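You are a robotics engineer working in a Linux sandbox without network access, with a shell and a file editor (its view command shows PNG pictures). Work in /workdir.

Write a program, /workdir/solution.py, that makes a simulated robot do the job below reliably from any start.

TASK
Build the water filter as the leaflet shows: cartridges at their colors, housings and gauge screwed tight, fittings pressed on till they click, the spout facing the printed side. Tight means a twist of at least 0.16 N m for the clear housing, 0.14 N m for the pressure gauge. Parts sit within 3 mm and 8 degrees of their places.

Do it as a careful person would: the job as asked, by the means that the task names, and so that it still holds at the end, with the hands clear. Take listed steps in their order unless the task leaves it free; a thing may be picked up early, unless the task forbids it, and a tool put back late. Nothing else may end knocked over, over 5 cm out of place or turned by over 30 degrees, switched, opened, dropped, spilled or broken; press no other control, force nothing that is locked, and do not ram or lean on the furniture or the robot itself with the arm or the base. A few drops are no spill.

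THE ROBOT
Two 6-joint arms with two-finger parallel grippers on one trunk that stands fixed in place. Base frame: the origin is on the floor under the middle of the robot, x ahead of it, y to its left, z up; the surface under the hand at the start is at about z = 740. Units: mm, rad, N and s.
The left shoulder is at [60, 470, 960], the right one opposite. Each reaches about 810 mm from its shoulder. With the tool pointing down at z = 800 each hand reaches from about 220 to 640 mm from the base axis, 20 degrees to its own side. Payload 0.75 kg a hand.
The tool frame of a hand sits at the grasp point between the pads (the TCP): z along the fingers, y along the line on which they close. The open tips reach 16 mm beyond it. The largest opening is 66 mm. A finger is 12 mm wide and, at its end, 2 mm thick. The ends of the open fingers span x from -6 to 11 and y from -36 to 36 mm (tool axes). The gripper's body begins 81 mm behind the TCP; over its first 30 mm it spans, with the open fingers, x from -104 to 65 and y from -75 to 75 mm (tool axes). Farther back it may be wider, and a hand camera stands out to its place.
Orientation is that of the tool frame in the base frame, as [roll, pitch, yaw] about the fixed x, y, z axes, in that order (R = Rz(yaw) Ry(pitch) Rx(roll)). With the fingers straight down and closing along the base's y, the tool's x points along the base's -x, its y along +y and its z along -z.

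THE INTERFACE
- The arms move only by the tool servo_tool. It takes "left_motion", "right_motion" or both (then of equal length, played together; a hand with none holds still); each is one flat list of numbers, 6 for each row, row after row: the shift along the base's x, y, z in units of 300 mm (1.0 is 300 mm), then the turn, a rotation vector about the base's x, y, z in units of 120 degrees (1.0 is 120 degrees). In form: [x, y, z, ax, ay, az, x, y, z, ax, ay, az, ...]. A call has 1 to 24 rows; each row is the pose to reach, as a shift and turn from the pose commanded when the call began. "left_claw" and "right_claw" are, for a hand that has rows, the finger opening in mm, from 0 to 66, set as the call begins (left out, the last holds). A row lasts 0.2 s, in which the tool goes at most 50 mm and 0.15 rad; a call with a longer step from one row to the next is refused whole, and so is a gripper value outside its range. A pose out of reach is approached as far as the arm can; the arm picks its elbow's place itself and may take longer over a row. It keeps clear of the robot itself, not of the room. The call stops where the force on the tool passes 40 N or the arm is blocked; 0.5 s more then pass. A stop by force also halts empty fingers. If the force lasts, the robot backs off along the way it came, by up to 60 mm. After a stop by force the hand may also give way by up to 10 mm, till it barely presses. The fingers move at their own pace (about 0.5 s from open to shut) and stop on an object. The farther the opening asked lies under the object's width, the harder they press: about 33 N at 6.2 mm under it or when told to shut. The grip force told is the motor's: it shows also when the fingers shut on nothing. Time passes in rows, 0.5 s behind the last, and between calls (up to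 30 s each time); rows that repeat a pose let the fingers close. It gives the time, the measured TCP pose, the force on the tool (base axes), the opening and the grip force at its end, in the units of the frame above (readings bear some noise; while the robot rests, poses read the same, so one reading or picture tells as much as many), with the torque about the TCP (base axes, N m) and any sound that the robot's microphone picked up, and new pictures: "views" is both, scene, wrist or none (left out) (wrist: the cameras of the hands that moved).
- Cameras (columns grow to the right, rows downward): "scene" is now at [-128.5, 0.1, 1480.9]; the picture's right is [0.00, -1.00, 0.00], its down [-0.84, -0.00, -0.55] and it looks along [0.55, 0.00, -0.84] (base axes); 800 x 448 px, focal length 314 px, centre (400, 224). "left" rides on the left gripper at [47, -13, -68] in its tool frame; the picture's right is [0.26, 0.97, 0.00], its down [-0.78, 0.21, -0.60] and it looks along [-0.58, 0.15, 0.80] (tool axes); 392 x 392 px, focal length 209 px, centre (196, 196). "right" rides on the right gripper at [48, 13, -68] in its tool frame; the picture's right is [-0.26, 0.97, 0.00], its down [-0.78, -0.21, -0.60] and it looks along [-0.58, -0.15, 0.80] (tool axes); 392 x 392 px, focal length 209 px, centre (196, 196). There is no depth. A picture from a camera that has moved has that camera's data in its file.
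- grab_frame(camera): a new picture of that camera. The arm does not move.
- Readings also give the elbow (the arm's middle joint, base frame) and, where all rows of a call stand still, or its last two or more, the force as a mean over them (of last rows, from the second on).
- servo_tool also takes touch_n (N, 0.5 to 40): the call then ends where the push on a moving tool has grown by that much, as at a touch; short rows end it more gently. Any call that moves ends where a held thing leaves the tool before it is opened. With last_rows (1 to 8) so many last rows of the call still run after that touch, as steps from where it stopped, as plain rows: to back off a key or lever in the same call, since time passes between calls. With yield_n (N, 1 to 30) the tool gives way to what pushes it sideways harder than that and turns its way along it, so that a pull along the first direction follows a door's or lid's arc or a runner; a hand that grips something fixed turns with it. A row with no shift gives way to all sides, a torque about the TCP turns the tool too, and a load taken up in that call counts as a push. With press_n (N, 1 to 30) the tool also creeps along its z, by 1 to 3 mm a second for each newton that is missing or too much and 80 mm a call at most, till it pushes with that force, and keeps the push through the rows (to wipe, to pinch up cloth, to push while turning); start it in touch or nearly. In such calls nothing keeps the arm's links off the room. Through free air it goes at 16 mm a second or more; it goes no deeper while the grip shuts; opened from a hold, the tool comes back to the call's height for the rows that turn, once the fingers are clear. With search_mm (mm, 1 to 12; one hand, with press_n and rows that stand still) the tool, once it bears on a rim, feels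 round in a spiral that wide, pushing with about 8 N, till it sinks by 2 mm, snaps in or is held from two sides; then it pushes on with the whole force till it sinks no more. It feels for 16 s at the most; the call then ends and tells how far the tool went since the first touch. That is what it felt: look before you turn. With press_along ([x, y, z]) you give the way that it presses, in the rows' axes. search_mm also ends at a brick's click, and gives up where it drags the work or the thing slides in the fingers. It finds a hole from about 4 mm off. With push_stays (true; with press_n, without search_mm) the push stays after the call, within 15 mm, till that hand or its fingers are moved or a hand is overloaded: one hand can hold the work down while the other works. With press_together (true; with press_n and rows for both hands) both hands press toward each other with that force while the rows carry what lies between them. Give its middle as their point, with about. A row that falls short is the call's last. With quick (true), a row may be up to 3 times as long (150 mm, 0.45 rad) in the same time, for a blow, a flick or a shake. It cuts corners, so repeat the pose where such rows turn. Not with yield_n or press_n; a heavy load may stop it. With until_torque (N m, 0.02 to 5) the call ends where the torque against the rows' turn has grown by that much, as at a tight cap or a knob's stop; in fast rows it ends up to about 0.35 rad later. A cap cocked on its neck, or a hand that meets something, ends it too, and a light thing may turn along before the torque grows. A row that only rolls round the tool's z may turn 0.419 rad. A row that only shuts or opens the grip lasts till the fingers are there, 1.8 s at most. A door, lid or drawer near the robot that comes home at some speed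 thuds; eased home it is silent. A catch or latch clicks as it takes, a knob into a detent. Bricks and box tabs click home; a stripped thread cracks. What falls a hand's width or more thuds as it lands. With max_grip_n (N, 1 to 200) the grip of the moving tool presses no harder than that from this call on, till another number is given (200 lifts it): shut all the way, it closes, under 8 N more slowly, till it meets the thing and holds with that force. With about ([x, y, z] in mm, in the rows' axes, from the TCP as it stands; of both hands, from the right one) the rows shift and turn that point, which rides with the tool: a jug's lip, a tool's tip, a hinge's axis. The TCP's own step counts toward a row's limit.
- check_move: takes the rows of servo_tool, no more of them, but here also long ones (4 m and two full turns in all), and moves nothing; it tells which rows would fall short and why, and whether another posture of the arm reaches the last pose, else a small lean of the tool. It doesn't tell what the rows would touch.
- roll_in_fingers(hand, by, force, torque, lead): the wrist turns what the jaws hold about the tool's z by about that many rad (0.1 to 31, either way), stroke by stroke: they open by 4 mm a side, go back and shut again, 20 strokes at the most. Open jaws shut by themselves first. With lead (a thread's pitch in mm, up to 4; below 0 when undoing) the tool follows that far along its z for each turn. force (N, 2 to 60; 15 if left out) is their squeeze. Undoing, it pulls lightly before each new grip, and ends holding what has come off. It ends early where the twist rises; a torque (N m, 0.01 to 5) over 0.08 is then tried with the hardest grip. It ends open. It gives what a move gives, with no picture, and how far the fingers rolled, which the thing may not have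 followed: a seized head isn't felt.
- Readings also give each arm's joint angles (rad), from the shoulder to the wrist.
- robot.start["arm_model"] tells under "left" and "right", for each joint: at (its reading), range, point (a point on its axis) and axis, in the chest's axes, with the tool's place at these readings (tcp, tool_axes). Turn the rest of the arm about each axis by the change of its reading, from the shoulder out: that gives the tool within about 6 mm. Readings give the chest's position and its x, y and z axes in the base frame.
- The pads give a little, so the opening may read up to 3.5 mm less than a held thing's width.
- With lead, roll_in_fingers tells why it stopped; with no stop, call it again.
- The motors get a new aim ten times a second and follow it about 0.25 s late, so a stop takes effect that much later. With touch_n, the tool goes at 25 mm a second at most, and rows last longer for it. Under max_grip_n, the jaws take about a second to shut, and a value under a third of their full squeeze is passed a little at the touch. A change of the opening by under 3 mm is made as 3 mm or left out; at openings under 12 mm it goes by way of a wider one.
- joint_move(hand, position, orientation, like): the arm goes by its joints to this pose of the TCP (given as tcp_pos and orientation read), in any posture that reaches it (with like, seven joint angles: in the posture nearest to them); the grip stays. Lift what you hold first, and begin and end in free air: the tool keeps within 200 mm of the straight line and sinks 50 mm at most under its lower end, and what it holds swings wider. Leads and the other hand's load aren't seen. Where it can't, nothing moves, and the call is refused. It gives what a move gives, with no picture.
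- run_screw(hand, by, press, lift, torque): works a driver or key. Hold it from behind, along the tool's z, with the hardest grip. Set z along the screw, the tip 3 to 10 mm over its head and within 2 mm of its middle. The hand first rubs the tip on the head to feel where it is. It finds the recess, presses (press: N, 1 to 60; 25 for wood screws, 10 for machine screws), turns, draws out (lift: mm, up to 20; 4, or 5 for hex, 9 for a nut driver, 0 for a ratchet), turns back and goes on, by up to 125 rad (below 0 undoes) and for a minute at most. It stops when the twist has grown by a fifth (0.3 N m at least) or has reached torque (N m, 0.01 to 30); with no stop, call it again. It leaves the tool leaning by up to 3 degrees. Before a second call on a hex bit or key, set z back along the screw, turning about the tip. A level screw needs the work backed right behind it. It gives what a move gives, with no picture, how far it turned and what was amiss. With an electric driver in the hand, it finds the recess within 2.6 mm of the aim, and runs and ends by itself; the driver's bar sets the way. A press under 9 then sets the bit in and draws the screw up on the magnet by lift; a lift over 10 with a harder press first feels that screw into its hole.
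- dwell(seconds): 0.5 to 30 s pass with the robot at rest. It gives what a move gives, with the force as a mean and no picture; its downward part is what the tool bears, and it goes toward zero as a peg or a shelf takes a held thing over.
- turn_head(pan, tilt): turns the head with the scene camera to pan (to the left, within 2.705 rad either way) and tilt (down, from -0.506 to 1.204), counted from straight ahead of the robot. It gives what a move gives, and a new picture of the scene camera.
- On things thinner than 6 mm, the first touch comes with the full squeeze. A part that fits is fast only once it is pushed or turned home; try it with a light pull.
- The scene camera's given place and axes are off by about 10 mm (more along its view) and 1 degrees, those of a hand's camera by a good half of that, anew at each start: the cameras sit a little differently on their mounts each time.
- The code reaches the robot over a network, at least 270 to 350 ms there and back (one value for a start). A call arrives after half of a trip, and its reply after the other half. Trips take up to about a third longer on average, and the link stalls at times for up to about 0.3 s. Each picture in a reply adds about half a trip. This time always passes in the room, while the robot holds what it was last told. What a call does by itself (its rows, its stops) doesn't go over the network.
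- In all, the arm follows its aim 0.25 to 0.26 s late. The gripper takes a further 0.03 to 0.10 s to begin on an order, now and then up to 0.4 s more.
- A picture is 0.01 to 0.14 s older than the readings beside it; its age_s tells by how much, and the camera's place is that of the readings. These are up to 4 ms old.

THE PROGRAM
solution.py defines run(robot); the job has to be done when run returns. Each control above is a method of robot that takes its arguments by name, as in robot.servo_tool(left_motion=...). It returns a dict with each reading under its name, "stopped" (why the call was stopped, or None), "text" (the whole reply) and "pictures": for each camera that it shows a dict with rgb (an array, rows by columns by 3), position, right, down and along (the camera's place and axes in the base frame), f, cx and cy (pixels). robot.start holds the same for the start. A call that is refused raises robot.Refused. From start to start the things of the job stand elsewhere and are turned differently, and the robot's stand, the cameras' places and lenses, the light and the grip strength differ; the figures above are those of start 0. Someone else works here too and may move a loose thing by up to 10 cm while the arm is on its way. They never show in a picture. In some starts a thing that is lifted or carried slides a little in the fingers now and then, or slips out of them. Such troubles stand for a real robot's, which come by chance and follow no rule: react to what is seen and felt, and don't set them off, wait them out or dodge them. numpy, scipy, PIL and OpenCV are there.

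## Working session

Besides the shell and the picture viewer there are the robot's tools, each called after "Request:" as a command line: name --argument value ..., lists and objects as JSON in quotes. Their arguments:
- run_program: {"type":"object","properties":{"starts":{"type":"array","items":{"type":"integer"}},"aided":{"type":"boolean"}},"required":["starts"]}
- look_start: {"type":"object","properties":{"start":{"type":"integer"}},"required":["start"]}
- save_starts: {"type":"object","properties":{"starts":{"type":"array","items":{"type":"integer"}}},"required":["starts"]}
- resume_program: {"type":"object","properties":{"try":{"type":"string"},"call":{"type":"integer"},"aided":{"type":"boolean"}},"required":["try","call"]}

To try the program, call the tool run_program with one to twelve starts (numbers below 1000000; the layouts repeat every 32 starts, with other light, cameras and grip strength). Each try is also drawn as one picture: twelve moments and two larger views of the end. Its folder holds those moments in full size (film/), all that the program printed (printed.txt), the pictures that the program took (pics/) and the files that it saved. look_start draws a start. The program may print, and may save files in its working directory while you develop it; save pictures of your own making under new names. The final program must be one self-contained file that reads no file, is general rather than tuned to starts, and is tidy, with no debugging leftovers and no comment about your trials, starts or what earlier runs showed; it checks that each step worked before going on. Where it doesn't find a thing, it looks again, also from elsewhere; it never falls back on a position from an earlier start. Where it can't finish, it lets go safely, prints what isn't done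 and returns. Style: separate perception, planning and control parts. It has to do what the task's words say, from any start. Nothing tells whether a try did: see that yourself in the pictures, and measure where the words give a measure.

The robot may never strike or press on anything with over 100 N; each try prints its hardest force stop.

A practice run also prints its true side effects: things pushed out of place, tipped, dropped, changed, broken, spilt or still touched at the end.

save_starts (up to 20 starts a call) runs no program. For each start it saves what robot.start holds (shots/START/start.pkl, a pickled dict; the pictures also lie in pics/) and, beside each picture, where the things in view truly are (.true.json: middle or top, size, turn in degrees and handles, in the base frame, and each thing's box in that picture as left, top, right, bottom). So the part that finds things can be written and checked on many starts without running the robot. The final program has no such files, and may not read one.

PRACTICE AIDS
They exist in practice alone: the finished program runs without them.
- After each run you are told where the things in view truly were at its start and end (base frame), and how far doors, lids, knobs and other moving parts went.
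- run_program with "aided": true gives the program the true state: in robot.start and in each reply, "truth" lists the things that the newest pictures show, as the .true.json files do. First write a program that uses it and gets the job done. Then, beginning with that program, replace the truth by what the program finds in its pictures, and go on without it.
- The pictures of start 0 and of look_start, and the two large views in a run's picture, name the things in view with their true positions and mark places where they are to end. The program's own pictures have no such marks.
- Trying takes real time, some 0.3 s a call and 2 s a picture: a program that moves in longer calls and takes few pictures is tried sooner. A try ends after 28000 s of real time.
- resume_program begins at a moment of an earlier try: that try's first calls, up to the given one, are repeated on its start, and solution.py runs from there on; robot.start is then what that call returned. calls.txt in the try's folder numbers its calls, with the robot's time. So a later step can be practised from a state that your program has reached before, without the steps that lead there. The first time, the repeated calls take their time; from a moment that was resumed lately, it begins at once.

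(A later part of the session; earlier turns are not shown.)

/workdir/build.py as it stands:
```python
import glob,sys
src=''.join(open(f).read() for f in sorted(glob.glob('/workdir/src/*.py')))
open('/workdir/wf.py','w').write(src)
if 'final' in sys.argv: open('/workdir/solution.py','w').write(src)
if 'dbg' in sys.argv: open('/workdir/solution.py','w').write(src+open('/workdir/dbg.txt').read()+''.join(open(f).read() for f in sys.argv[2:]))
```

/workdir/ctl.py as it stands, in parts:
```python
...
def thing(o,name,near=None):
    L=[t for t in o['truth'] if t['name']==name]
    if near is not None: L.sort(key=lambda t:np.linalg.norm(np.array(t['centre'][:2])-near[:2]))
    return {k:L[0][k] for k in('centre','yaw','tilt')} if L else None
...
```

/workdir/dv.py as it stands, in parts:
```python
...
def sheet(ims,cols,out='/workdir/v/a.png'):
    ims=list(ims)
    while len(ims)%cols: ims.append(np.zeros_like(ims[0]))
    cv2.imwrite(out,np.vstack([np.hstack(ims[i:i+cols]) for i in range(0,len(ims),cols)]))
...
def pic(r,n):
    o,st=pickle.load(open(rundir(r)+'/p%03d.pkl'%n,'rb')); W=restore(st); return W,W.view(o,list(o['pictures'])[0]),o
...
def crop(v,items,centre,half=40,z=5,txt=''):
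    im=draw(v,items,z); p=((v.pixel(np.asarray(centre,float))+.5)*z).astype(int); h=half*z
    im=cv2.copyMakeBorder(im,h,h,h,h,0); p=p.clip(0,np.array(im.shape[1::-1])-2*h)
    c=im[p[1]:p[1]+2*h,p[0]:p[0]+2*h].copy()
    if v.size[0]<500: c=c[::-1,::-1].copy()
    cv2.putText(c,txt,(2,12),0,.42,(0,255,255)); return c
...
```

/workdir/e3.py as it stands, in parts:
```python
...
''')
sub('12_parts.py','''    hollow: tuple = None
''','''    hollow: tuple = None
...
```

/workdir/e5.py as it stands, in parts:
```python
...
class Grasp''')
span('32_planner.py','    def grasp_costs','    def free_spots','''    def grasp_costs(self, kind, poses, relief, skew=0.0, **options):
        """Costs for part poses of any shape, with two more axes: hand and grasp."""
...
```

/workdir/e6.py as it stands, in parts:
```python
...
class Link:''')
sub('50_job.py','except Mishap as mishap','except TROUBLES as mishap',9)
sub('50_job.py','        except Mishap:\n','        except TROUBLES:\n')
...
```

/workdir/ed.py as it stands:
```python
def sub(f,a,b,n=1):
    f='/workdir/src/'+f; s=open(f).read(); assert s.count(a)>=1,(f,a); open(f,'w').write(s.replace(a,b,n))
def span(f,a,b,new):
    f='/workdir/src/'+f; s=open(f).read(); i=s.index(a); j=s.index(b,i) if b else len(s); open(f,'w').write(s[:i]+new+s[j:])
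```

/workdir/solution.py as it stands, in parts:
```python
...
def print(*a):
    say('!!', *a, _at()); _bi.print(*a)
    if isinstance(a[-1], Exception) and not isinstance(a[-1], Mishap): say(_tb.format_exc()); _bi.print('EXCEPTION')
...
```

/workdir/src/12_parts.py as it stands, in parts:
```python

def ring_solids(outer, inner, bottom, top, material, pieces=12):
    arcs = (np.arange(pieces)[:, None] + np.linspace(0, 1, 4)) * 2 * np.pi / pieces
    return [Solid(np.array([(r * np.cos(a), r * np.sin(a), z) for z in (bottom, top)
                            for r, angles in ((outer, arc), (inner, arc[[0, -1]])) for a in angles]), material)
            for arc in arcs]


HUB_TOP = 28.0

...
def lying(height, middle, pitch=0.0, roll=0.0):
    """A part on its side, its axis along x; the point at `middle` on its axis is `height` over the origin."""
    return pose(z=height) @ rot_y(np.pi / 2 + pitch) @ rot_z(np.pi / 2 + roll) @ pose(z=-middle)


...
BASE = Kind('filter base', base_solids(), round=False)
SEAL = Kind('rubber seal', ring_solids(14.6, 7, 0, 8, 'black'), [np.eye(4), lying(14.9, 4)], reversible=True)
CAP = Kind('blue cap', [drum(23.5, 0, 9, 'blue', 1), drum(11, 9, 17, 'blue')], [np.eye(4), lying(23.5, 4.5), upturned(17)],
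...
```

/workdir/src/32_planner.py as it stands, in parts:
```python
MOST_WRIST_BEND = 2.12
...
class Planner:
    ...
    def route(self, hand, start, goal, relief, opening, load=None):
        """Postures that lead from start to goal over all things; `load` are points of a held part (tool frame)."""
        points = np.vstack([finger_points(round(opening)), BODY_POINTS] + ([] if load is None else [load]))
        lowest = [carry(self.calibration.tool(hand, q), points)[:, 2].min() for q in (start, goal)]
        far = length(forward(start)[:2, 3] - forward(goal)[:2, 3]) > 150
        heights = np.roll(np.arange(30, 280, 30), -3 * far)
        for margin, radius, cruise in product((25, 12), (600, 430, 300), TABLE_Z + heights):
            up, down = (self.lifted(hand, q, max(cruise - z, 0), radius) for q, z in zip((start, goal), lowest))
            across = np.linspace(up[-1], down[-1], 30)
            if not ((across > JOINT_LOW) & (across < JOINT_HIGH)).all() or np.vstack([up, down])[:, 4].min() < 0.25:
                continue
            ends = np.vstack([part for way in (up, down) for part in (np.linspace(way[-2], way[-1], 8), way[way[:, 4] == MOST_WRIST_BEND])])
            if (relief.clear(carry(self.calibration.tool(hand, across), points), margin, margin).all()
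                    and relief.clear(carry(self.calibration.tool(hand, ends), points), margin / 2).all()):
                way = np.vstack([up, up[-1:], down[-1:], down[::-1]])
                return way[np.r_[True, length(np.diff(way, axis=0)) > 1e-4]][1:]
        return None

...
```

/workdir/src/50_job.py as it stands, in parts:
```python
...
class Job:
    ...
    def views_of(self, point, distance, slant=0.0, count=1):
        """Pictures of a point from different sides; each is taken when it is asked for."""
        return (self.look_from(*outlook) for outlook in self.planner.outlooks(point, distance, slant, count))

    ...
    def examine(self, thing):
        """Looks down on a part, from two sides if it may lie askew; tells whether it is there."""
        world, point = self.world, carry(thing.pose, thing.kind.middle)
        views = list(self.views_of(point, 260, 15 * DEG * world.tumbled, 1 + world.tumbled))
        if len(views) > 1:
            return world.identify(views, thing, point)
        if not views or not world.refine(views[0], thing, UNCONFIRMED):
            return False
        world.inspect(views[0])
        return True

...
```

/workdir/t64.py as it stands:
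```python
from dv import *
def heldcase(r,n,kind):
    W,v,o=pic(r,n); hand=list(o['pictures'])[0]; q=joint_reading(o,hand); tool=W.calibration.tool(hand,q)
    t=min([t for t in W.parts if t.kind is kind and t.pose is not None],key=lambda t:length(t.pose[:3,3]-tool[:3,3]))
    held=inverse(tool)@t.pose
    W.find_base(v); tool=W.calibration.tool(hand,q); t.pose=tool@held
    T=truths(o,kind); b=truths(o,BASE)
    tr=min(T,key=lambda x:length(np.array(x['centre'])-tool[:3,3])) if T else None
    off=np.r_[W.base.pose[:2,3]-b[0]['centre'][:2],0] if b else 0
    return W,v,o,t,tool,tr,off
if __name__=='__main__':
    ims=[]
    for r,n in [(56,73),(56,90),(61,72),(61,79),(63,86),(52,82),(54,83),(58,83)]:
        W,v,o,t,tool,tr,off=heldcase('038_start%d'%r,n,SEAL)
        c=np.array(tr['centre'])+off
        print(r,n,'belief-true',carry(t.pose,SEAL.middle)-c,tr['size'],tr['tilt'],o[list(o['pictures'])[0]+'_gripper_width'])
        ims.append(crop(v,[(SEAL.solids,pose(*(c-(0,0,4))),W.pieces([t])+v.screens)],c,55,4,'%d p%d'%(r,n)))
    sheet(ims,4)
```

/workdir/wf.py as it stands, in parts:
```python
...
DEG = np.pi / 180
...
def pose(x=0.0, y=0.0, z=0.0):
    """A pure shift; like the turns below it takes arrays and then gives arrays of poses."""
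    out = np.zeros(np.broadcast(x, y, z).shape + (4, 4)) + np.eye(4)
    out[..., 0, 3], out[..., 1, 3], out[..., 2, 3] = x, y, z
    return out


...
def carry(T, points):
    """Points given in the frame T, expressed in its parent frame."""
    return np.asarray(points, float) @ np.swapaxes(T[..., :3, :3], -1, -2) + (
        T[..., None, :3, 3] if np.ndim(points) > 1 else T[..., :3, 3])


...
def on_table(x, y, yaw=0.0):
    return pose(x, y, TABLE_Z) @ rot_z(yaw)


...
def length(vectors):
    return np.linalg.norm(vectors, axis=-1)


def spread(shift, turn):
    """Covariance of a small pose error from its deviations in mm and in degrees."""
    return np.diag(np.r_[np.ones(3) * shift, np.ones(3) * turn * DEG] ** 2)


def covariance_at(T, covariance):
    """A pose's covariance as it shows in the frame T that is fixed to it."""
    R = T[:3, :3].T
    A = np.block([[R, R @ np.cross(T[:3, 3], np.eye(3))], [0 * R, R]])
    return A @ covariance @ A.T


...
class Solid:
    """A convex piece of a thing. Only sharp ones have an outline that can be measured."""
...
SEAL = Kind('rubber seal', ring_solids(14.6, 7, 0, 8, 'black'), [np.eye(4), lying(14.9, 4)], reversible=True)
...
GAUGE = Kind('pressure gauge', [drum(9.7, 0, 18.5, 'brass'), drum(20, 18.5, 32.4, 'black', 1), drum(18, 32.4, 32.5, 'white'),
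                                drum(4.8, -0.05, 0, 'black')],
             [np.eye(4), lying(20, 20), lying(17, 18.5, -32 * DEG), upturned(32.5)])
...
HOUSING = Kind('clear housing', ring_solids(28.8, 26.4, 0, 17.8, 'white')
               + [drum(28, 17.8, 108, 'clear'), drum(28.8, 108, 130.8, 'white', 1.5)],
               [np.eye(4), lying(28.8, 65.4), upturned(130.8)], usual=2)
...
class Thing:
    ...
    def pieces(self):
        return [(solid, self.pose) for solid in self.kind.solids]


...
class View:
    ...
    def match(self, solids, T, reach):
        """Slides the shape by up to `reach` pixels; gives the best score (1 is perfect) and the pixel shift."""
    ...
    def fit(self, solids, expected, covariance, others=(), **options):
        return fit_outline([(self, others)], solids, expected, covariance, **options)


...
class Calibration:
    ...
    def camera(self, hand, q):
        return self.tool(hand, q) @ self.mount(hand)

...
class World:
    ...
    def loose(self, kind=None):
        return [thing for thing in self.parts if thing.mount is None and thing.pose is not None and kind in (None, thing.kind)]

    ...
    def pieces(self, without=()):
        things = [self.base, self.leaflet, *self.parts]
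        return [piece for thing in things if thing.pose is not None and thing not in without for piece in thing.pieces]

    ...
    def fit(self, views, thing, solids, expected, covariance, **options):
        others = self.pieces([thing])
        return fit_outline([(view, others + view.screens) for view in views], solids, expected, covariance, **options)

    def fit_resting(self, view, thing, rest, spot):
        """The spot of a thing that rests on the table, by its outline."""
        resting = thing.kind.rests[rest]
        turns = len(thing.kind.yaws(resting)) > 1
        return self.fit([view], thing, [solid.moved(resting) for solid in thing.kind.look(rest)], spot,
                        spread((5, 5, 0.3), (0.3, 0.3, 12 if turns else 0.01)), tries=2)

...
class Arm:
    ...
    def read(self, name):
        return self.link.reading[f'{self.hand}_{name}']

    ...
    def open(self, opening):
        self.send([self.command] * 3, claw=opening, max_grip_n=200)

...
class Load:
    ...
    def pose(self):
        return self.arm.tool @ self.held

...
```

```bash
cd /workdir && python3 - <<'E'
from ed import *
sub('50_job.py','''        """Looks down on a part, from two sides if it may lie askew; tells whether it is there."""
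        world, point = self.world, carry(thing.pose, thing.kind.middle)
        views = list(self.views_of(point, 260, 15 * DEG * world.tumbled, 1 + world.tumbled))
''','''        """Looks down on a part, from two sides if it may lie askew; tells whether it is there.

        The gauge is looked at aslant, as its dial hides its body from straight above.
        """
        world, point = self.world, carry(thing.pose, thing.kind.middle)
        slant = 25 * DEG if thing.kind is GAUGE else 15 * DEG * world.tumbled
        views = list(self.views_of(point, 260, slant, 1 + world.tumbled))
''')
sub('32_planner.py','''            ends = np.vstack([part for way in (up, down) for part in (np.linspace(way[-2], way[-1], 8), way[way[:, 4] == MOST_WRIST_BEND])])
''','''            ends = np.vstack([np.r_[np.linspace(way[-2], way[-1], 8), way[way[:, 4] == MOST_WRIST_BEND]] for way in (up, down)])
''')
E
grep -h "refine.*rubber seal" runs/039_*/t.txt | awk '{print $5,$6,$8,$9}' | sort | awk '{k=$1" "$2; n[k]++; s[k]+=$3; if(!(k in m)||$3<m[k])m[k]=$3} END{for(k in n)print k,n[k],s[k]/n[k],m[k]}'; echo; grep -h "refine.*rubber seal" runs/038_*/t.txt | awk '{print $5,$6,$8,$9}' | sort | awk '{k=$1" "$2; n[k]++; s[k]+=$3; if(!(k in m)||$3<m[k])m[k]=$3} END{for(k in n)print k,n[k],s[k]/n[k],m[k]}'; cat src/40_control.py
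```

```text
r1 ok 5 0.726 0.52
r2 ok 21 0.710476 0.37
r5 FAIL 1 0.34 0.34
r25 ok 37 0.815676 0.70
r5 ok 21 0.628571 0.42

r2 FAIL 1 0.38 0.38
r25 FAIL 4 0.3175 0.25
r60 FAIL 1 0.38 0.38
r1 ok 6 0.811667 0.65
r2 ok 33 0.831515 0.57
r5 FAIL 1 0.45 0.45
r3 ok 4 0.9025 0.78
r25 ok 33 0.826364 0.55
r60 ok 1 0 0.00
r5 ok 46 0.824565 0.45
r1 FAIL 1 0 0.00


# ========================================================================================= control

class Mishap(Exception):
    """A step did not go as it should."""


class Overload(Mishap):
    """The robot stopped at its force limit; in a stretched arm, friction makes up most of that force."""


TROUBLES = Mishap, ValueError, RuntimeError, cv2.error


class Link:
    """The connection to the robot, its newest reading, and whether a click was heard."""

    def __init__(self, robot):
        self.robot, self.reading, self.clicked = robot, robot.start, False

    def call(self, control, **arguments):
        try:
            self.reading = getattr(self.robot, control)(**arguments)
        except self.robot.Refused as refusal:
            raise Mishap(f'{control} was refused: {refusal}')
        self.clicked |= any(word in str(self.reading.get('heard', '')) for word in ('snap', 'click'))
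        return self.reading

    def overview(self):
        return self.call('turn_head', pan=0.0, tilt=0.87)


STIFFNESS = np.array([43, 265, 227, 10.4, 37.1, 10.4])
EVERY_JOINT = np.ones(6)


class Arm:
    """One soft arm. A joint moves only once its command is beyond the edge of a band of friction around it.

    Poses are true tool poses; `point` is the point of the tool frame that has to be exact.
    """

    def __init__(self, link, hand, calibration):
        self.link, self.hand, self.calibration = link, hand, calibration
        self.bias, self.drag = np.zeros((2, 6)), 5.0
        self.resync()

    def read(self, name):
        return self.link.reading[f'{self.hand}_{name}']

    @property
    def q(self):
        return joint_reading(self.link.reading, self.hand)

    @property
    def tool(self):
        return self.calibration.tool(self.hand, self.q)

    @property
    def width(self):
        return self.read('gripper_width')

    def posture(self, T):
        q = self.calibration.joints(self.hand, T)
        if not ((q > JOINT_LOW) & (q < JOINT_HIGH)).all():
            raise Mishap('a pose is out of reach')
        return q

    def error(self, T, point):
        tool = self.tool
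        return np.r_[carry(T, point) - carry(tool, point), rotation_vector(T @ inverse(tool))]

    def edge(self, q, direction):
        """How far the commands lead the joints when these just slide in the given directions (0: rest mid-band)."""
        weight = gravity_torques(q)
        middle = weight * (0, -0.16, -0.09, -0.56, -0.3, 0) + (0, -0.17, 0, 0, 0, 0)
        half = np.array([0.16, 0.5 + 0.08 * abs(weight[1]), 0.44, 0.15, 0.22, 0.21])
        return (middle + direction * half) * DEG + self.bias[0] * (1 - direction) / 2 + self.bias[1] * (1 + direction) / 2

    def bearing(self):
        """The upward force on the tool, from the torque of the shoulder, less that joint's friction on the way down."""
        axes, origins, frames = joint_axes(self.q)
        return -axes[1] @ np.cross(origins[3], self.read('ft_force')) / length(frames[-1][:2, 3]) - self.drag

    # ---- commands

    def resync(self):
        """Makes the robot's commanded pose a known one, at which the arm rests."""
        self.command = self.q + self.edge(self.q, 0 * EVERY_JOINT)
        T = SHOULDER[self.hand] @ forward(self.command)
        self.link.call('joint_move', hand=self.hand, position=T[:3, 3].tolist(),
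                       orientation=Rotation.from_matrix(T[:3, :3]).as_euler('xyz').tolist(),
                       like=np.insert(self.command * JOINT_SIGN[self.hand], 2, 0).tolist())

    @staticmethod
    def subdivide(commands):
        """The rows that lead through the commands without a step that is too long."""
        rows = []
        for start, end in zip(commands, commands[1:]):
            most_turn, count = (0.4 if np.allclose(start[:5], end[:5], 0, 1e-9) else 0.14), 1
            while True:
                poses = forward(np.linspace(start, end, count + 1))
                steps = np.array([between(A, B) for A, B in zip(poses, poses[1:])])
                excess = max(length(steps[:, :3]).max() / 45, length(steps[:, 3:]).max() / most_turn,
                             np.abs(end - start).max() / count / 0.4)
                if excess <= 1:
                    break
                count = int(count * excess) + 1
            rows += list(np.linspace(start, end, count + 1)[1:])
        return rows

    def send(self, commands, claw=None, **options):
        """Plays joint commands. False if a torque limit ended them."""
        rows = self.subdivide([self.command, *commands])
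        if claw is not None:
            options[self.hand + '_claw'] = float(claw)
        while rows:
            count, start = len(rows) if len(rows) <= 24 else 18, forward(self.command)
            motion = [np.r_[(T - start)[:3, 3] / 300, rotation_vector(T @ inverse(start)) / (120 * DEG)]
                      for T in forward(rows[:count])]
            reading = self.link.call('servo_tool', **{self.hand + '_motion': np.ravel(motion).tolist()}, **options)
            self.command, rows = rows[count - 1], rows[count:]
            if reading['stopped'] or 'out of reach' in reading['text']:
                miss = between(forward(self.command), forward(self.q))
                self.resync()
                if 'the torque grew' in str(reading['stopped']):
                    return False
                if 'passed its limit' in str(reading['stopped']):
                    raise Overload(reading['stopped'])
                if reading['stopped'] or length(miss[:3]) > 20 or length(miss[3:]) > 0.2:
                    raise Mishap(reading['stopped'] or 'a pose is out of reach')
        return True

    def follow(self, postures, **options):
        """Goes through free air by way of these postures, and learns about friction from where it ends."""
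        start = self.q
        steps = np.diff([start, *postures], axis=0)
        commands = [q + self.edge(q, (step / max(0.04 * np.abs(step).max(), 0.02 * DEG)).clip(-1, 1))
                    for q, step in zip(postures, steps)]
        self.send(commands + commands[-1:], **options)
        last, direction = steps[-1], np.sign(steps[-1])
        miss = self.command - self.q - self.edge(self.q, direction)
        sliding = np.abs(last) > max(0.15 * DEG, 0.04 * np.abs(last).max())
        for joint in np.flatnonzero(sliding & (np.abs(miss) < 0.6 * DEG)):
            self.bias[int(last[joint] > 0), joint] += 0.15 * miss[joint]
        self.bias = self.bias.clip(-0.35 * DEG, 0.35 * DEG)
        if last[1] > 0.2 * DEG and self.q[1] - start[1] > DEG:
            self.drag += 0.3 * self.bearing()

    def line(self, T, step=12.0, **options):
        start = self.tool
        change = between(start, T)
        count = int(max(length(change[:3]) / step, length(change[3:]) / 0.12)) + 1
        self.follow([self.posture(blend(start, T, share)) for share in np.linspace(0, 1, count + 1)[1:]], **options)

    def relax(self):
        self.send([self.q + self.edge(self.q, 0 * EVERY_JOINT)])

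    def photograph(self):
        self.send([self.command], views='wrist')
        return self.link.reading

    def grip(self, force):
        self.send([self.command] * (4 if force > 100 else 8 if force > 8 else 14), claw=0, max_grip_n=force)

    def open(self, opening):
        self.send([self.command] * 3, claw=opening, max_grip_n=200)

    def roll(self, angle, pace, **options):
        count = int(abs(angle) / pace) + 1
        return self.send(self.command + np.outer(np.linspace(0, angle, count + 1)[1:], np.eye(6)[5]), **options)

    def strain(self, q, force, point):
        """The command at which the tool, standing at q, presses with the force.

        The elbow rests mid-band, as its friction would read as a large force.
        """
        lead = jacobian(q, point)[:3].T @ force / 1000 / STIFFNESS
        return q + self.edge(q, (lead / (0.3 * DEG)).clip(-1, 1) * (1, 1, 0, 1, 1, 1)) + lead

    def twisting(self):
        """The torque (N m) with which the wrist's last joint pulls beyond its friction."""
        return STIFFNESS[5] * (self.command - self.q - self.edge(self.q, EVERY_JOINT))[5]

    # ---- fine motion

    def correction(self, J, wanted, reluctance, joints):
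        """The joint motion that gives the wanted one, preferring joints that are about to slide, and the lead it needs."""
        q, count = self.q, len(joints)
        lead = self.command - q
        slack = np.r_[(self.edge(q, EVERY_JOINT) - lead)[joints], (lead - self.edge(q, -EVERY_JOINT))[joints]].clip(0)
        penalty = np.diag(1 / np.tile(reluctance, 2) / DEG + slack / (0.37 * DEG) ** 2)
        both = nnls(np.vstack([np.hstack([J, -J]), penalty]), np.r_[wanted, np.zeros(2 * count)], maxiter=500)[0]
        motion = both[:count] - both[count:]
        lead = np.where(motion > 0, slack[:count], -slack[count:]) * np.where(np.abs(motion) > 0.3 * DEG, 1, 0.7)
        return np.where(np.abs(motion) > 0.02 * DEG, 0.8 * motion + lead, 0)

    def nudge(self, T, point):
        weights = 1 / np.array([0.3, 0.3, 0.7, 0.5 * DEG, 0.5 * DEG, 0.7 * DEG])
        self.send([self.command + self.correction(jacobian(self.q, point) * weights[:, None], self.error(T, point) * weights,
                                                  np.full(6, 1.5), np.arange(6))])

    def settle(self, T, point, tolerance=0.7, tries=8):
        for _ in range(tries):
            if length(self.error(T, point) / (1, 1, 2, 1.7 * DEG, 1.7 * DEG, 2.5 * DEG)) < tolerance:
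                break
            self.nudge(T, point)

    def glide(self, T, point, step=3.0, limit=4.0):
        """Creeps straight down to T until it meets something; gives the height that is left."""
        left = -self.error(T, point)[2]
        for _ in range(12 + int(left)):
            if left < 0.6:
                break
            self.nudge(raised(T, max(0, left - step)), point)
            before, left = left, -self.error(T, point)[2]
            if before - left < 0.3 * min(step, before) and self.bearing() > limit:
                break
        return left

    def line_up(self, T, point):
        """Sets all joints but the shoulder so that the shoulder alone will bring the tool down to T."""
        weights, others = 1 / np.array([0.2, 0.2, 0.6 * DEG, 0.6 * DEG, DEG]), np.array([0, 2, 3, 4, 5])
        for _ in range(14):
            q = self.q
            resting = (q + self.edge(q, 0 * EVERY_JOINT))[2]
            for _ in range(3):
                q[1] += (carry(T, point) - carry(self.calibration.tool(self.hand, q), point))[2] / jacobian(q, point)[2, 1]
            tool, J, command = self.calibration.tool(self.hand, q), jacobian(q, point), self.command.copy()
            error = np.r_[(carry(T, point) - carry(tool, point))[:2], rotation_vector(T @ inverse(tool))]
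            if length(error[:2]) > 0.4 or length(error[2:4]) > 1.2 * DEG:
                J = np.delete(J - np.outer(J[:, 1], J[2] / J[2, 1]), 2, 0)[:, others]
                command[others] += self.correction(J * weights[:, None], error * weights, (0.7, 0.4, 1.5, 1.5, 1.5), others)
            elif abs(command[2] - resting) < 0.15 * DEG:
                break
            if command[2] == self.command[2]:
                command[2] = resting
            self.send([command])

    def sink(self, T, point, step=2.0, limit=4.0):
        """Lowers the tool by the shoulder alone to the height of T, until it meets something; gives the height left."""
        left = -self.error(T, point)[2]
        for _ in range(30):
            if left < 0.5:
                break
            q, command = self.q, self.command.copy()
            command[1] = max(command[1], (q + self.edge(q, EVERY_JOINT))[1] - 0.1 * DEG)
            command[1] -= min(left, step) / jacobian(q, point)[2, 1]
            self.send([command])
            before, left = left, -self.error(T, point)[2]
            if before - left < 0.3 * min(step, before) and self.bearing() > limit:
                break
        return left

    def enter(self, T, point, depth, limit):
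        """Passes through T, exactly just below it, and goes on down by `depth`; gives the depth that is left."""
        self.line(raised(T, 5), 5)
        self.line_up(raised(T, -1), point)
        return self.sink(raised(T, -depth), point, limit=limit)

    def haul(self, poses):
        """Pulls something heavy along the tool poses, taking most of its weight off the table meanwhile."""
        start, lift, stops = self.tool, jacobian(self.q, PAD)[:3].T @ (0, 0, 5) / 1000 / STIFFNESS, 0
        lead = lift
        for T in raised(np.array([start, start, *poses, poses[-1]]), 2):
            q = self.posture(T)
            command = q + self.edge(q, ((q - self.q) / (0.3 * DEG)).clip(-1, 1)) + lead
            try:
                self.send(np.linspace(self.command, command, 4 + int(abs(q - self.q)[2] / (0.7 * DEG)))[1:])
                lead = (lead + 0.5 * (q - self.q)).clip(-HAUL_TORQUES / STIFFNESS, HAUL_TORQUES / STIFFNESS)
            except Overload:
                lead, stops = lift, stops + 1
                if stops > 3:
                    raise
        self.line(poses[-1])


HAUL_TORQUES = np.array([5, 4, 3, 1.5, 2, 1])
```

```bash
cd /workdir && cat sq.py; grep -H "refine.*rubber seal r5" runs/039_*/t.txt | cut -c1-150 | head -24; cat t66.py | head -40; git log 2>/dev/null | head -3
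```

```text
# show pictures: sq.py cols zoom run:n[o]...
from dv import *
z=float(sys.argv[2]); ims=[]
for a in sys.argv[3:]:
    r,n=a.split(':'); r=r.replace('_','_start')
    W,v,o=pic(r,int(n.rstrip('o')))
    im=draw(v,[(t.kind.look(t.rest if t.mount is None else 0),t.pose,W.pieces([t])+v.screens) for t in W.parts+[W.base] if t.pose is not None and n[-1]=='o'],z,rot=v.size[0]<500,txt=a)
    if ims and im.shape!=ims[0].shape: im=cv2.resize(im,ims[0].shape[1::-1])
    ims.append(im)
sheet(ims,int(sys.argv[1]))
runs/039_start33/t.txt:    refine p28 rubber seal r5 ok share 0.91 n73 [353.7  65.9] rest 0 est-true [-0.4  0.6  0. ] tilt 0/0
runs/039_start33/t.txt:    refine p34 rubber seal r5 ok share 0.89 n39 [ 476.7 -540.6] rest 0 est-true [-1.4 -1.8  0. ] tilt 0/0
runs/039_start33/t.txt:    refine p61 rubber seal r5 ok share 0.61 n53 [ 476.3 -540.7] rest 0 est-true [-2. -2.  0.] tilt 0/0
runs/039_start34/t.txt:    refine p26 rubber seal r5 ok share 0.80 n81 [399.6 185.5] rest 0 est-true [1.4 2.3 0. ] tilt 0/0
runs/039_start34/t.txt:    refine p73 rubber seal r5 FAIL share 0.34 n34 [554.7 663.2] rest 0 est-true [ 8.8 -0.3  0. ] tilt 0/0
runs/039_start34/t.txt:    refine p76 rubber seal r5 ok share 0.58 n46 [490.9 404.4] rest 0 est-true [ 5.  -0.1  0. ] tilt 0/0
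runs/039_start34/t.txt:    refine p77 rubber seal r5 ok share 0.53 n52 [490.9 404.6] rest 0 est-true [5.  0.1 0. ] tilt 0/0
runs/039_start35/t.txt:    refine p65 rubber seal r5 ok share 0.49 n48 [427.4 348.6] rest 0 est-true [0.  0.3 0. ] tilt 0/0
runs/039_start37/t.txt:    refine p59 rubber seal r5 ok share 0.85 n77 [308.2 224.3] rest 0 est-true [0.2 0.5 0. ] tilt 0/0
runs/039_start38/t.txt:    refine p61 rubber seal r5 ok share 0.49 n42 [468.1 472.4] rest 0 est-true [-2.   0.9  0. ] tilt 0/0
runs/039_start40/t.txt:    refine p59 rubber seal r5 ok share 0.69 n62 [351.7 330.7] rest 0 est-true [2.1 0.3 0. ] tilt 0/0
runs/039_start43/t.txt:    refine p73 rubber seal r5 ok share 0.56 n49 [362.9 382. ] rest 0 est-true [-0.2  0.2  0. ] tilt 0/0
runs/039_start44/t.txt:    refine p71 rubber seal r5 ok share 0.77 n68 [348.5  -9.6] rest 0 est-true [1.4 0.  0. ] tilt 0/0
runs/039_start45/t.txt:    refine p24 rubber seal r5 ok share 0.55 n49 [376.5 120.7] rest 0 est-true [-1.3  0.5  0. ] tilt 0/0
runs/039_start45/t.txt:    refine p28 rubber seal r5 ok share 0.58 n52 [401.8 200.7] rest 0 est-true [-1.  -0.4  0. ] tilt 0/0
runs/039_start45/t.txt:    refine p85 rubber seal r5 ok share 0.43 n37 [444.6 599.6] rest 0 est-true [-0.5  0.3  0. ] tilt 0/0
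runs/039_start45/t.txt:    refine p86 rubber seal r5 ok share 0.42 n39 [444.8 599.5] rest 0 est-true [-0.3  0.3  0. ] tilt 0/0
runs/039_start47/t.txt:    refine p61 rubber seal r5 ok share 0.85 n69 [344.2 283.5] rest 0 est-true [-0.4  1.   0. ] tilt 0/0
runs/039_start48/t.txt:    refine p21 rubber seal r5 ok share 0.52 n45 [377.3 296.4] rest 0 est-true [-0.3  0.5  0. ] tilt 0/0
runs/039_start48/t.txt:    refine p70 rubber seal r5 ok share 0.51 n42 [475.  599.6] rest 0 est-true [-1.9 -0.2  0. ] tilt 0/0
runs/039_start48/t.txt:    refine p71 rubber seal r5 ok share 0.52 n46 [474.8 599.9] rest 0 est-true [-2.1  0.1  0. ] tilt 0/0
runs/039_start82/t.txt:    refine p70 rubber seal r5 ok share 0.65 n60 [261.8 259. ] rest 0 est-true [0.2 0.4 0. ] tilt 0/0
from t64 import *
import re
for kind in [SEAL,CAP,*CARTRIDGES,RED_CAP,KNOB,GAUGE,HOUSING]:
    E=[];sh=[];E2=[];B=[]
    for d in sorted(glob.glob('runs/038_*')):
        r=d.split('/')[1]; L=open(d+'/t.txt').read().split('\n')
        for i,l in enumerate(L):
            m=re.match(r'\s*held p(\d+) %s share'%kind.name,l)
            if m and 'base p'+m[1] in L[i-1] and 'gripped' in L[i-2]:
                W,v,o,t,tool,tr,off=heldcase(r,int(m[1]),kind)
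                if not tr or tr['tilt'] not in (0,1,179,180): continue
                c=np.array(tr['centre'])+off; T=pose(*(c-kind.middle))
                f=W.fit([v],t,kind.solids,T,covariance_at(pose(*-kind.middle),spread((2,2,2.5),(3,3,.01))))
                R=tool[:3,:3].T
                E.append(np.r_[R@(carry(f.pose,kind.middle)-c),(R@rotation_vector(f.pose@inverse(T))/DEG)[:2]]); sh.append(f.share)
                g=W.measure_held(v,t,tool@pose(*PAD))
                if g: E2.append(np.r_[R@(carry(g.pose,kind.middle)-c),lean(g.pose@rot_x(np.pi))/DEG]); B.append(R@(carry(t.pose,kind.middle)-c))
    print(kind.name,len(E),'free mean',np.mean(E,0),'sd',np.std(E,0),'share %.3f'%np.mean(sh),'\n    used',np.mean(E2,0),np.std(E2,0),'belief',np.mean(B,0),np.std(B,0))
```

```bash
cd /workdir && cat > t71.py <<'E'
from dv import *
ims=[]
for r,n,xy in [('039_start33',28,(353.7,65.9)),('039_start33',61,(476.3,-540.7)),('039_start34',73,(554.7,663.2)),('039_start35',65,(427.4,348.6)),('039_start45',85,(444.6,599.6)),('039_start48',70,(475,599.6)),('039_start37',59,(308.2,224.3)),('039_start48',21,(377.3,296.4))]:
    W,v,o=pic(r,n)
    t=min(W.loose(SEAL),key=lambda t:length(t.pose[:2,3]-xy))
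    f=W.fit_resting(v,t,0,t.spot)
    d=t.pose[:3,3]-v.camera[:3,3]
    ims.append(crop(v,[(SEAL.solids,f.pose,W.pieces([t])+v.screens)],t.pose[:3,3]+(0,0,4),32,5,'%s %d sh%.2f sl%.0f'%(r[9:],n,f.share,np.degrees(np.arccos(-d[2]/length(d))))))
sheet(ims,4)
E
python3 t71.py; cat t64.py; cat t67.py
```

```text
from dv import *
def heldcase(r,n,kind):
    W,v,o=pic(r,n); hand=list(o['pictures'])[0]; q=joint_reading(o,hand); tool=W.calibration.tool(hand,q)
    t=min([t for t in W.parts if t.kind is kind and t.pose is not None],key=lambda t:length(t.pose[:3,3]-tool[:3,3]))
    held=inverse(tool)@t.pose
    W.find_base(v); tool=W.calibration.tool(hand,q); t.pose=tool@held
    T=truths(o,kind); b=truths(o,BASE)
    tr=min(T,key=lambda x:length(np.array(x['centre'])-tool[:3,3])) if T else None
    off=np.r_[W.base.pose[:2,3]-b[0]['centre'][:2],0] if b else 0
    return W,v,o,t,tool,tr,off
if __name__=='__main__':
    ims=[]
    for r,n in [(56,73),(56,90),(61,72),(61,79),(63,86),(52,82),(54,83),(58,83)]:
        W,v,o,t,tool,tr,off=heldcase('038_start%d'%r,n,SEAL)
        c=np.array(tr['centre'])+off
        print(r,n,'belief-true',carry(t.pose,SEAL.middle)-c,tr['size'],tr['tilt'],o[list(o['pictures'])[0]+'_gripper_width'])
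        ims.append(crop(v,[(SEAL.solids,pose(*(c-(0,0,4))),W.pieces([t])+v.screens)],c,55,4,'%d p%d'%(r,n)))
    sheet(ims,4)
from t64 import *
import re,collections
R=collections.defaultdict(list)
for d in sorted(glob.glob('runs/038_*')+glob.glob('runs/035_*')):
    r=d.split('/')[1]; L=open(d+'/t.txt').read().split('\n'); seen={}; done=set()
    for i,l in enumerate(L):
        m=re.match(r'\s*measure p(\d+) (\w+ cartridge) ',l)
        if not m: continue
        kind=[k for k in CARTRIDGES if k.name==m[2]][0]; post=POSTS[CARTRIDGES.index(kind)]
        W,v,o=pic(r,int(m[1])); t=[t for t in W.parts if t.kind is kind][0]
        cap='held' in L[i-1] and 'blue cap' in L[i-1]
        if cap:
            if kind in done: continue
            done.add(kind)
            h=list(o['pictures'])[0]
        if not W.find_base(v): continue
        tr,b=truths(o,kind),truths(o,BASE)
        if not tr or not b or tr[0]['tilt'] not in (0,180): continue
        seat=pose(*post,49); B=W.base.pose
        true=carry(inverse(on_table(*b[0]['centre'][:2],heading(B))),np.array(tr[0]['centre'],float))[:2]-post
        def err(T): return carry(inverse(B),carry(T,(0,0,90)))[:2]-post-true
        tag=kind.name[:5]+(' cap' if cap else ' sit')
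        sight=(inverse(B)@v.camera)[:2,3]-post; sight/=length(sight); Rm=np.array([sight,[-sight[1],sight[0]]])
        R[tag+' post'].append(Rm@-true)
        for name,cov in (('free',spread((.6,.6,2),(2,2,.01))),('flat',spread((.6,.6,2),(.1,.1,.01))),('flatz',spread((.6,.6,.3),(.1,.1,.01)))):
            f=W.fit([v],t,kind.solids,B@seat,cov,tries=4); R[tag+' '+name].append(Rm@err(f.pose))
        if cap: R[tag+' before'].append(Rm@err(t.pose))
for k in sorted(R): a=np.array(R[k]); print(k,len(a),a.mean(0),a.std(0),'rms %.2f max %.2f'%(np.sqrt((a**2).sum(1).mean()),length(a).max()))
```

View /workdir/v/a.png

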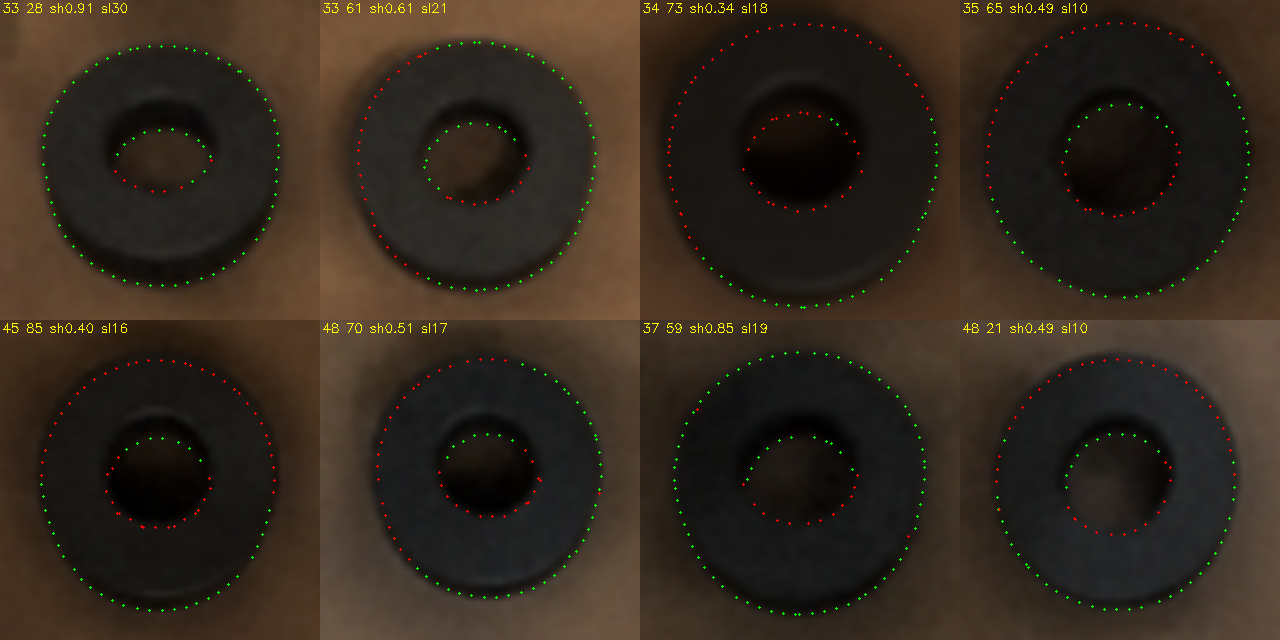

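```bash
cd /workdir && cat > t72.py <<'E'
from t64 import *
import re
def ring(outer,inner,h,b,bi,pieces=12):
    arcs = (np.arange(pieces)[:, None] + np.linspace(0, 1, 4)) * 2 * np.pi / pieces
    return [Solid(np.array([(r*np.cos(a),r*np.sin(a),z) for z,e in ((0,1),(b,0),(h-b,0),(h,1)) for r,angles in ((outer-e*b,arc),(inner+e*bi,arc[[0,-1]])) for a in angles]),'black') for arc in arcs]
table=[];held=[]
for d in sorted(glob.glob('runs/039_*')+glob.glob('runs/038_*')):
    r=d.split('/')[1]; L=open(d+'/t.txt').read().split('\n')
    for i,l in enumerate(L):
        m=re.match(r'\s*refine p(\d+) rubber seal r5 \w+ share \S+ n\d+ \[\s*(\S+)\s+(\S+?)\s*\] rest 0',l)
        if m and len(table)<40:
            W,v,o=pic(r,int(m[1])); xy=float(m[2]),float(m[3]); t=min(W.loose(SEAL),key=lambda t:length(t.pose[:2,3]-xy)); table.append((W,v,t,on_table(*xy)))
        m=re.match(r'\s*held p(\d+) rubber seal share',l)
        if m and 'base p'+m[1] in L[i-1] and 'gripped' in L[i-2]:
            c=heldcase(r,int(m[1]),SEAL)
            if c[5] and c[5]['tilt'] in (0,1,179,180): held.append(c)
print(len(table),len(held))
for par in [(14.6,7,8,0.01,0),(15,7,9,0.01,0),(15,7,9,1,0),(15,6.5,9,1,1),(15,7,9,1.5,0),(15,6.5,9,1.5,1),(15,7,9,2,0),(15.2,7,9,2,0),(15,7,8.5,1.2,0)]:
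    S=ring(*par); h=par[2]
    sh=[W.fit([v],t,S,T,spread((5,5,.3),(.3,.3,.01)),tries=2).share for W,v,t,T in table]
    E=[];s2=[]
    for W,v,o,t,tool,tr,off in held:
        c=np.array(tr['centre'])+off; mid=np.array([0,0,h/2]); T=pose(*(c-mid)); R=tool[:3,:3].T
        f=W.fit([v],t,S,T,covariance_at(pose(*-mid),spread((2,2,2.5),(3,3,.01))))
        g=W.fit([v],t,S,T,covariance_at(pose(*-mid),spread((.8,.8,.8),(.7,.7,.01))))
        E.append(np.r_[R@(carry(f.pose,mid)-c),R@(carry(g.pose,mid)-c)]); s2.append(g.share)
    print(par,'table %.2f min %.2f'%(np.mean(sh),min(sh)),'held %.2f'%np.mean(s2),np.mean(E,0),np.std(E,0))
E
time python3 t72.py
```

```text
40 42
(14.6, 7, 8, 0.01, 0) table 0.63 min 0.40 held 0.97 [0.3  0.08 0.05 0.3  0.05 0.  ] [0.58 0.45 0.79 0.44 0.43 0.43]
(15, 7, 9, 0.01, 0) table 0.80 min 0.50 held 0.79 [-1.14  0.44  2.98 -0.45  0.2   1.42] [0.68 0.48 0.92 0.44 0.41 0.52]
(15, 7, 9, 1, 0) table 0.82 min 0.45 held 0.87 [-0.35  0.2   1.21  0.08  0.05  0.31] [0.56 0.44 0.77 0.42 0.42 0.43]
(15, 6.5, 9, 1, 1) table 0.83 min 0.54 held 0.86 [-0.28  0.18  1.16  0.11  0.02  0.26] [0.58 0.43 0.76 0.43 0.41 0.42]
(15, 7, 9, 1.5, 0) table 0.76 min 0.42 held 0.87 [ 0.09  0.09  0.26  0.3  -0.01 -0.25] [0.53 0.44 0.77 0.4  0.44 0.44]
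(15, 6.5, 9, 1.5, 1) table 0.75 min 0.53 held 0.87 [ 0.26  0.05 -0.06  0.3  -0.   -0.2 ] [0.53 0.46 0.79 0.41 0.44 0.38]
(15, 7, 9, 2, 0) table 0.65 min 0.44 held 0.77 [ 0.56 -0.04 -0.74  0.38 -0.03 -0.52] [0.55 0.48 0.84 0.38 0.45 0.39]
(15.2, 7, 9, 2, 0) table 0.76 min 0.49 held 0.80 [ 0.1   0.08  0.14  0.28  0.   -0.33] [0.54 0.46 0.86 0.38 0.44 0.46]
(15, 7, 8.5, 1.2, 0) table 0.74 min 0.44 held 0.89 [ 0.12  0.08  0.19  0.27  0.01 -0.16] [0.54 0.45 0.8  0.41 0.43 0.43]
real	1m20.188s
user	1m19.663s
sys	0m0.282s
```

```bash
cd /workdir && python3 - <<'E'
from ed import *
span('12_parts.py','def ring_solids','HUB_TOP = 28.0','''def ring_solids(outer, inner, bottom, top, material, bevel=0.0):
    levels = {(bottom, bevel), (bottom + bevel, 0), (top - bevel, 0), (top, bevel)}
    return [Solid(np.array([(r * np.cos(a), r * np.sin(a), z) for z, inset in sorted(levels)
                            for r, angles in ((outer - inset, arc), (inner + inset, arc[[0, -1]])) for a in angles]), material)
            for arc in (np.arange(12)[:, None] + np.linspace(0, 1, 4)) * 30 * DEG]


''')
sub('12_parts.py',"ring_solids(14.6, 7, 0, 8, 'black'), [np.eye(4), lying(14.9, 4)]","ring_solids(15, 6.5, 0, 9, 'black', 1.2), [np.eye(4), lying(15, 4.5)]")
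E
sed -n 1,16p src/12_parts.py; grep -n "SEAL" src/*.py; cat src/30_space.py
```

```text
def ring_solids(outer, inner, bottom, top, material, bevel=0.0):
    levels = {(bottom, bevel), (bottom + bevel, 0), (top - bevel, 0), (top, bevel)}
    return [Solid(np.array([(r * np.cos(a), r * np.sin(a), z) for z, inset in sorted(levels)
                            for r, angles in ((outer - inset, arc), (inner + inset, arc[[0, -1]])) for a in angles]), material)
            for arc in (np.arange(12)[:, None] + np.linspace(0, 1, 4)) * 30 * DEG]


HUB_TOP = 28.0


def spout_solids(hub, hub_ends, tube, material):
    arch = [(24.2 * (1 - np.cos(a)), 104.7 + 24.2 * np.sin(a)) for a in np.linspace(0, np.pi, 9)]
    line = [(0, hub_ends[1])] + arch + [(48.4, 94.5)]
    return [drum(hub, *hub_ends, material, 1)] + [rod(tube, a, b, material) for a, b in zip(line, line[1:])]
src/12_parts.py:100:SEAL = Kind('rubber seal', ring_solids(15, 6.5, 0, 9, 'black', 1.2), [np.eye(4), lying(15, 4.5)], reversible=True)
src/12_parts.py:125:         *[SEAL] * 3]
src/12_parts.py:194:            + [Place(SEAL, post, POST_TOP - 2, 56, BOSS_TOP) for post in POSTS]
src/30_space.py:114:    if kind is SEAL:
src/50_job.py:8:ENGAGEMENT = {SEAL: (5, 4), CAP: (2, 4), GAUGE: (4.5, 8), HOUSING: (98, 6), **{kind: (10, 6) for kind in CARTRIDGES}}


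# ======================================================================================== planning

HOVER = 40.0
CLEAR_OF_ARCH = range(-105, 106, 15)
BODY_POINTS = surface_points(HAND_BODY, 20)
APPROACH_POINTS = surface_points(HAND_BODY + [solid.moved(pose(z=-HOVER)) for solid in HAND_BODY], 22)
ROBOT_BULK = [(box((-300, 190), (-700, 700), (765, 838), 'mask'), np.eye(4))] + [
    (drum(105, -130, 60, 'mask'), SHOULDER[hand]) for hand in HANDS]


@cache
def finger_points(opening):
    tips, roots = finger_solids(opening)[:2], finger_solids(opening)[2:]
    return np.vstack([tips[0].vertices[:4], tips[1].vertices[:4], surface_points(tips, 8), surface_points(roots, 16)])


class Relief:
    """Height map of everything that the hands must keep off."""
    CELL, CORNER, SHAPE = 2.0, np.array([-100.0, -950.0]), (650, 950)

    def __init__(self, pieces):
        self.heights = np.zeros(self.SHAPE, np.float32)
        self._grown = {}
        for solid, T in [*pieces, *ROBOT_BULK]:
            cells = self.cells(carry(T, solid.vertices))
            low = cells.min(0)
            inside = np.zeros(cells.max(0) - low + 1, np.uint8)
            cv2.fillConvexPoly(inside, cv2.convexHull((cells - low)[:, ::-1].astype(np.int32)), 1)
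            cells = np.argwhere(inside) + low
            planes = solid.planes @ inverse(T)
            roofs = planes[planes[:, 2] > 0.25]
            tops = (-(roofs[:, 3] + (cells * self.CELL + self.CORNER) @ roofs[:, :2].T) / roofs[:, 2]).min(1)
            np.maximum.at(self.heights, tuple(cells.T), tops)

    def cells(self, points):
        return np.rint((points[..., :2] - self.CORNER) / self.CELL).astype(np.int32).clip(0, np.subtract(self.SHAPE, 1))

    def grown(self, margin):
        if margin not in self._grown:
            disc = cv2.getStructuringElement(cv2.MORPH_ELLIPSE, (2 * int(margin / self.CELL) + 1,) * 2)
            self._grown[margin] = cv2.dilate(self.heights, disc) + min(margin, 25)
        return self._grown[margin]

    def clear(self, points, margin, floor=0.0):
        """Whether all points (last but one axis) keep the margin from things, and `floor` from the table."""
        cells = self.cells(points)
        return (points[..., 2] > np.maximum(self.grown(margin)[cells[..., 0], cells[..., 1]], TABLE_Z + floor)).all(-1)

    def room(self, T, opening):
        """For each tool pose: 0 if the hand would touch on its way in, 1 if it just fits, up to 3 if it has plenty of room."""
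        grades = np.zeros(len(T), int)
        for first in range(0, len(T), 500):
            batch = T[first:first + 500].astype(np.float32)
            fingers, body = carry(batch, finger_points(round(opening))), carry(batch, APPROACH_POINTS)
            fits = self.clear(fingers, 2.5, 1.2) & self.clear(body, 8, 6)
            grades[first:first + 500] = fits * (1 + self.clear(fingers, 8) * 1 + self.clear(body, 22, 14))
        return grades


def posture_cost(q):
    """How poorly the arm works in these postures; infinite beyond its limits and near its singular ones."""
    shoulder, elbow, wrist = q[..., 1], q[..., 2], q[..., 4]
    usable = ((q > JOINT_LOW + 0.1) & (q < JOINT_HIGH - (0.1, 0.025, 0.35, 0.1, 0.1, 0.1))).all(-1) & (elbow > 0.48) & (wrist > 0.33)
    cost = (3 * (0.95 - elbow).clip(0) ** 2 + 2 * (0.7 - wrist).clip(0) ** 2 + (wrist - 1.7).clip(0)
            + 15 * (shoulder - 1.1).clip(0) + 0.2 * q[..., 3] ** 2 + 0.02 * q[..., 5] ** 2)
    return np.where(usable, cost, np.inf)


def lean(T):
    """The angle between the fingers and straight down."""
    return np.arccos((-T[..., 2, 2]).clip(-1, 1))


def swivelled(T, angle):
    """Tool poses turned about the vertical through their pads."""
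    pads = pose(*np.moveaxis(carry(T, PAD), -1, 0))
    return pads @ rot_z(angle) @ inverse(pads) @ T if angle else T


@dataclass(eq=False)
class Grasp:
    """A way to hold a part: the tool's pose in the part's frame, and whether it serves to put the part in place."""
    tool: np.ndarray
    width: float
    opening: float
    force: float
    final: bool


def spares_hand(kind, tool):
    """Whether the part stays clear of the hand's body when the tool is at this pose in the part's frame."""
    points = np.c_[carry(inverse(tool), kind.skin), np.ones(len(kind.skin))]
    return all((points @ solid.planes.T).max(1).min() > 5 for solid in HAND_BODY)


def pinches(kind, site, width, tilts, final=(-20, 45), floor=None, force=200.0, spare=8.0):
    """Grasps that close along the y axis of `site` and tilt about it. `floor` is a surface under the fingertips."""
    grasps = []
    for tilt in tilts:
        reach = 5.4 * np.cos(tilt * DEG) + 4.9 * abs(np.sin(tilt * DEG))
        rise = 0 if floor is None else max(0, floor + 1.8 + reach - site[2, 3])
        tool = site @ pose(z=rise) @ rot_y(np.pi - tilt * DEG) @ pose(*-PAD)
        if spares_hand(kind, tool):
            grasps.append(Grasp(tool, width, min(width + 2 * spare, MAX_OPENING), force,
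                                final is not None and final[0] <= tilt <= final[1]))
    return grasps


@cache
def grasps_of(kind):
    upright, any_tilt, sides = (-50, -45, -40, -35, *range(-30, 61, 10)), range(-170, 181, 10), (0, np.pi)
    if kind is SEAL:
        return (pinches(kind, pose(z=5), 30, upright, floor=0, force=5)
                + pinches(kind, pose(z=4), 30, [tilt for tilt in any_tilt if 60 < abs(tilt) < 150], None, force=5))
    if kind is CAP:
        return pinches(kind, pose(z=13), 22, upright, floor=9) + pinches(kind, pose(z=3.5), 47, any_tilt, None)
    if kind is HOUSING:
        return (pinches(kind, pose(z=119), 57.6, any_tilt, (-5, 25))
                + [grasp for z in (92, 62, 32, 9) for grasp in pinches(kind, pose(z=z), 56.5, any_tilt, None)])
    if kind is BASE:
        return [grasp for post in POSTS for turn in np.arange(0, 360, 15) * DEG
                for grasp in pinches(kind, pose(*post, 35) @ rot_z(turn), 46, range(0, 51, 10), floor=PLATE_TOP + 1.5)]
    if kind is ELBOW:
        return [grasp for side in sides for grasp in
                pinches(kind, pose(z=20.7) @ rot_z(side), 21.2, upright)
                + pinches(kind, pose(z=14.8) @ rot_x(side + np.pi / 2), 29.7, any_tilt, None)
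                + [grasp for roll in (-9 * DEG, 9 * DEG) for grasp in
                   pinches(kind, rot_z(roll) @ pose(8.6, 0, 20.7) @ rot_z(side + np.pi / 2), 38.4, any_tilt, None)]]
    if kind is SPOUT:
        tilts = [sign * tilt for sign in (-1, 1) for tilt in (45, 50, 55, 70, 85, 100, 115)]
        return [grasp for turn in CLEAR_OF_ARCH for grasp in
                pinches(kind, pose(z=16) @ rot_z(turn * DEG), 34, tilts if abs(turn) >= 75 else (45, 50), (40, 55), spare=11)]
    high, low, width = {GAUGE: (26, 8, 19.4), RED_CAP: (12, 7, 20), KNOB: (14, 8, 31.6)}.get(kind, (72, 45, 39.6))
    return (pinches(kind, pose(z=high), 2 * kind.radius, sorted({*upright, *any_tilt}))
            + pinches(kind, pose(z=low), width, [tilt for tilt in any_tilt if abs(tilt) > 35], None))


@cache
def pushes_of(kind):
    """Tool poses (part's frame) to push a fitting down with the fingertips, and the opening to come in with.

    On the spout's hub the fingers close round the tube, so that they can't slide off.
    """
    top, opening, ahead = (HUB_TOP + 4, 24.0, 4.0) if kind is SPOUT else (kind.height, 0.0, 0.0)
    tools = [pose(z=top) @ rot_z(turn * DEG) @ pose(ahead) @ rot_y(np.pi - tilt * DEG) @ pose(*-FINGERTIP) @ pose(4.9 * (tilt > 0))
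             for turn in (CLEAR_OF_ARCH if kind is SPOUT else range(0, 360, 15)) for tilt in (0, 10, 20, 30, 45, 50, 55)]
    return np.array([tool for tool in tools if spares_hand(kind, tool)]), opening
```

```bash
cd /workdir && python3 build.py dbg && python3 lint.py; python3 -c "
import wf
print(len(wf.SEAL.solids[0].vertices), len(wf.HOUSING.solids[0].vertices))"
```

```text
unused local angles drum
unused local scale drum
unused local levels ring_solids
unused local arc ring_solids
unused local grid edge_offsets
unused local angles right_end
unused local z right_end
unused local others fit
unused local solids askew
unused local blur askew
unused local doubt askew
unused local tilts grasps_of
unused local top pushes_of
unused local ahead pushes_of
unused local hand grasp_costs
unused local last hemmed_in
unused local poses base_costs
unused local relief base_costs
unused local here base_grasp
unused local start send
unused local postures plan
attrs? {'from_euler', 'equations', 'as_euler', 'simplices', 'as_rotvec', 'from_matrix', 'Refused', 'as_matrix'}
long []
24 12
```

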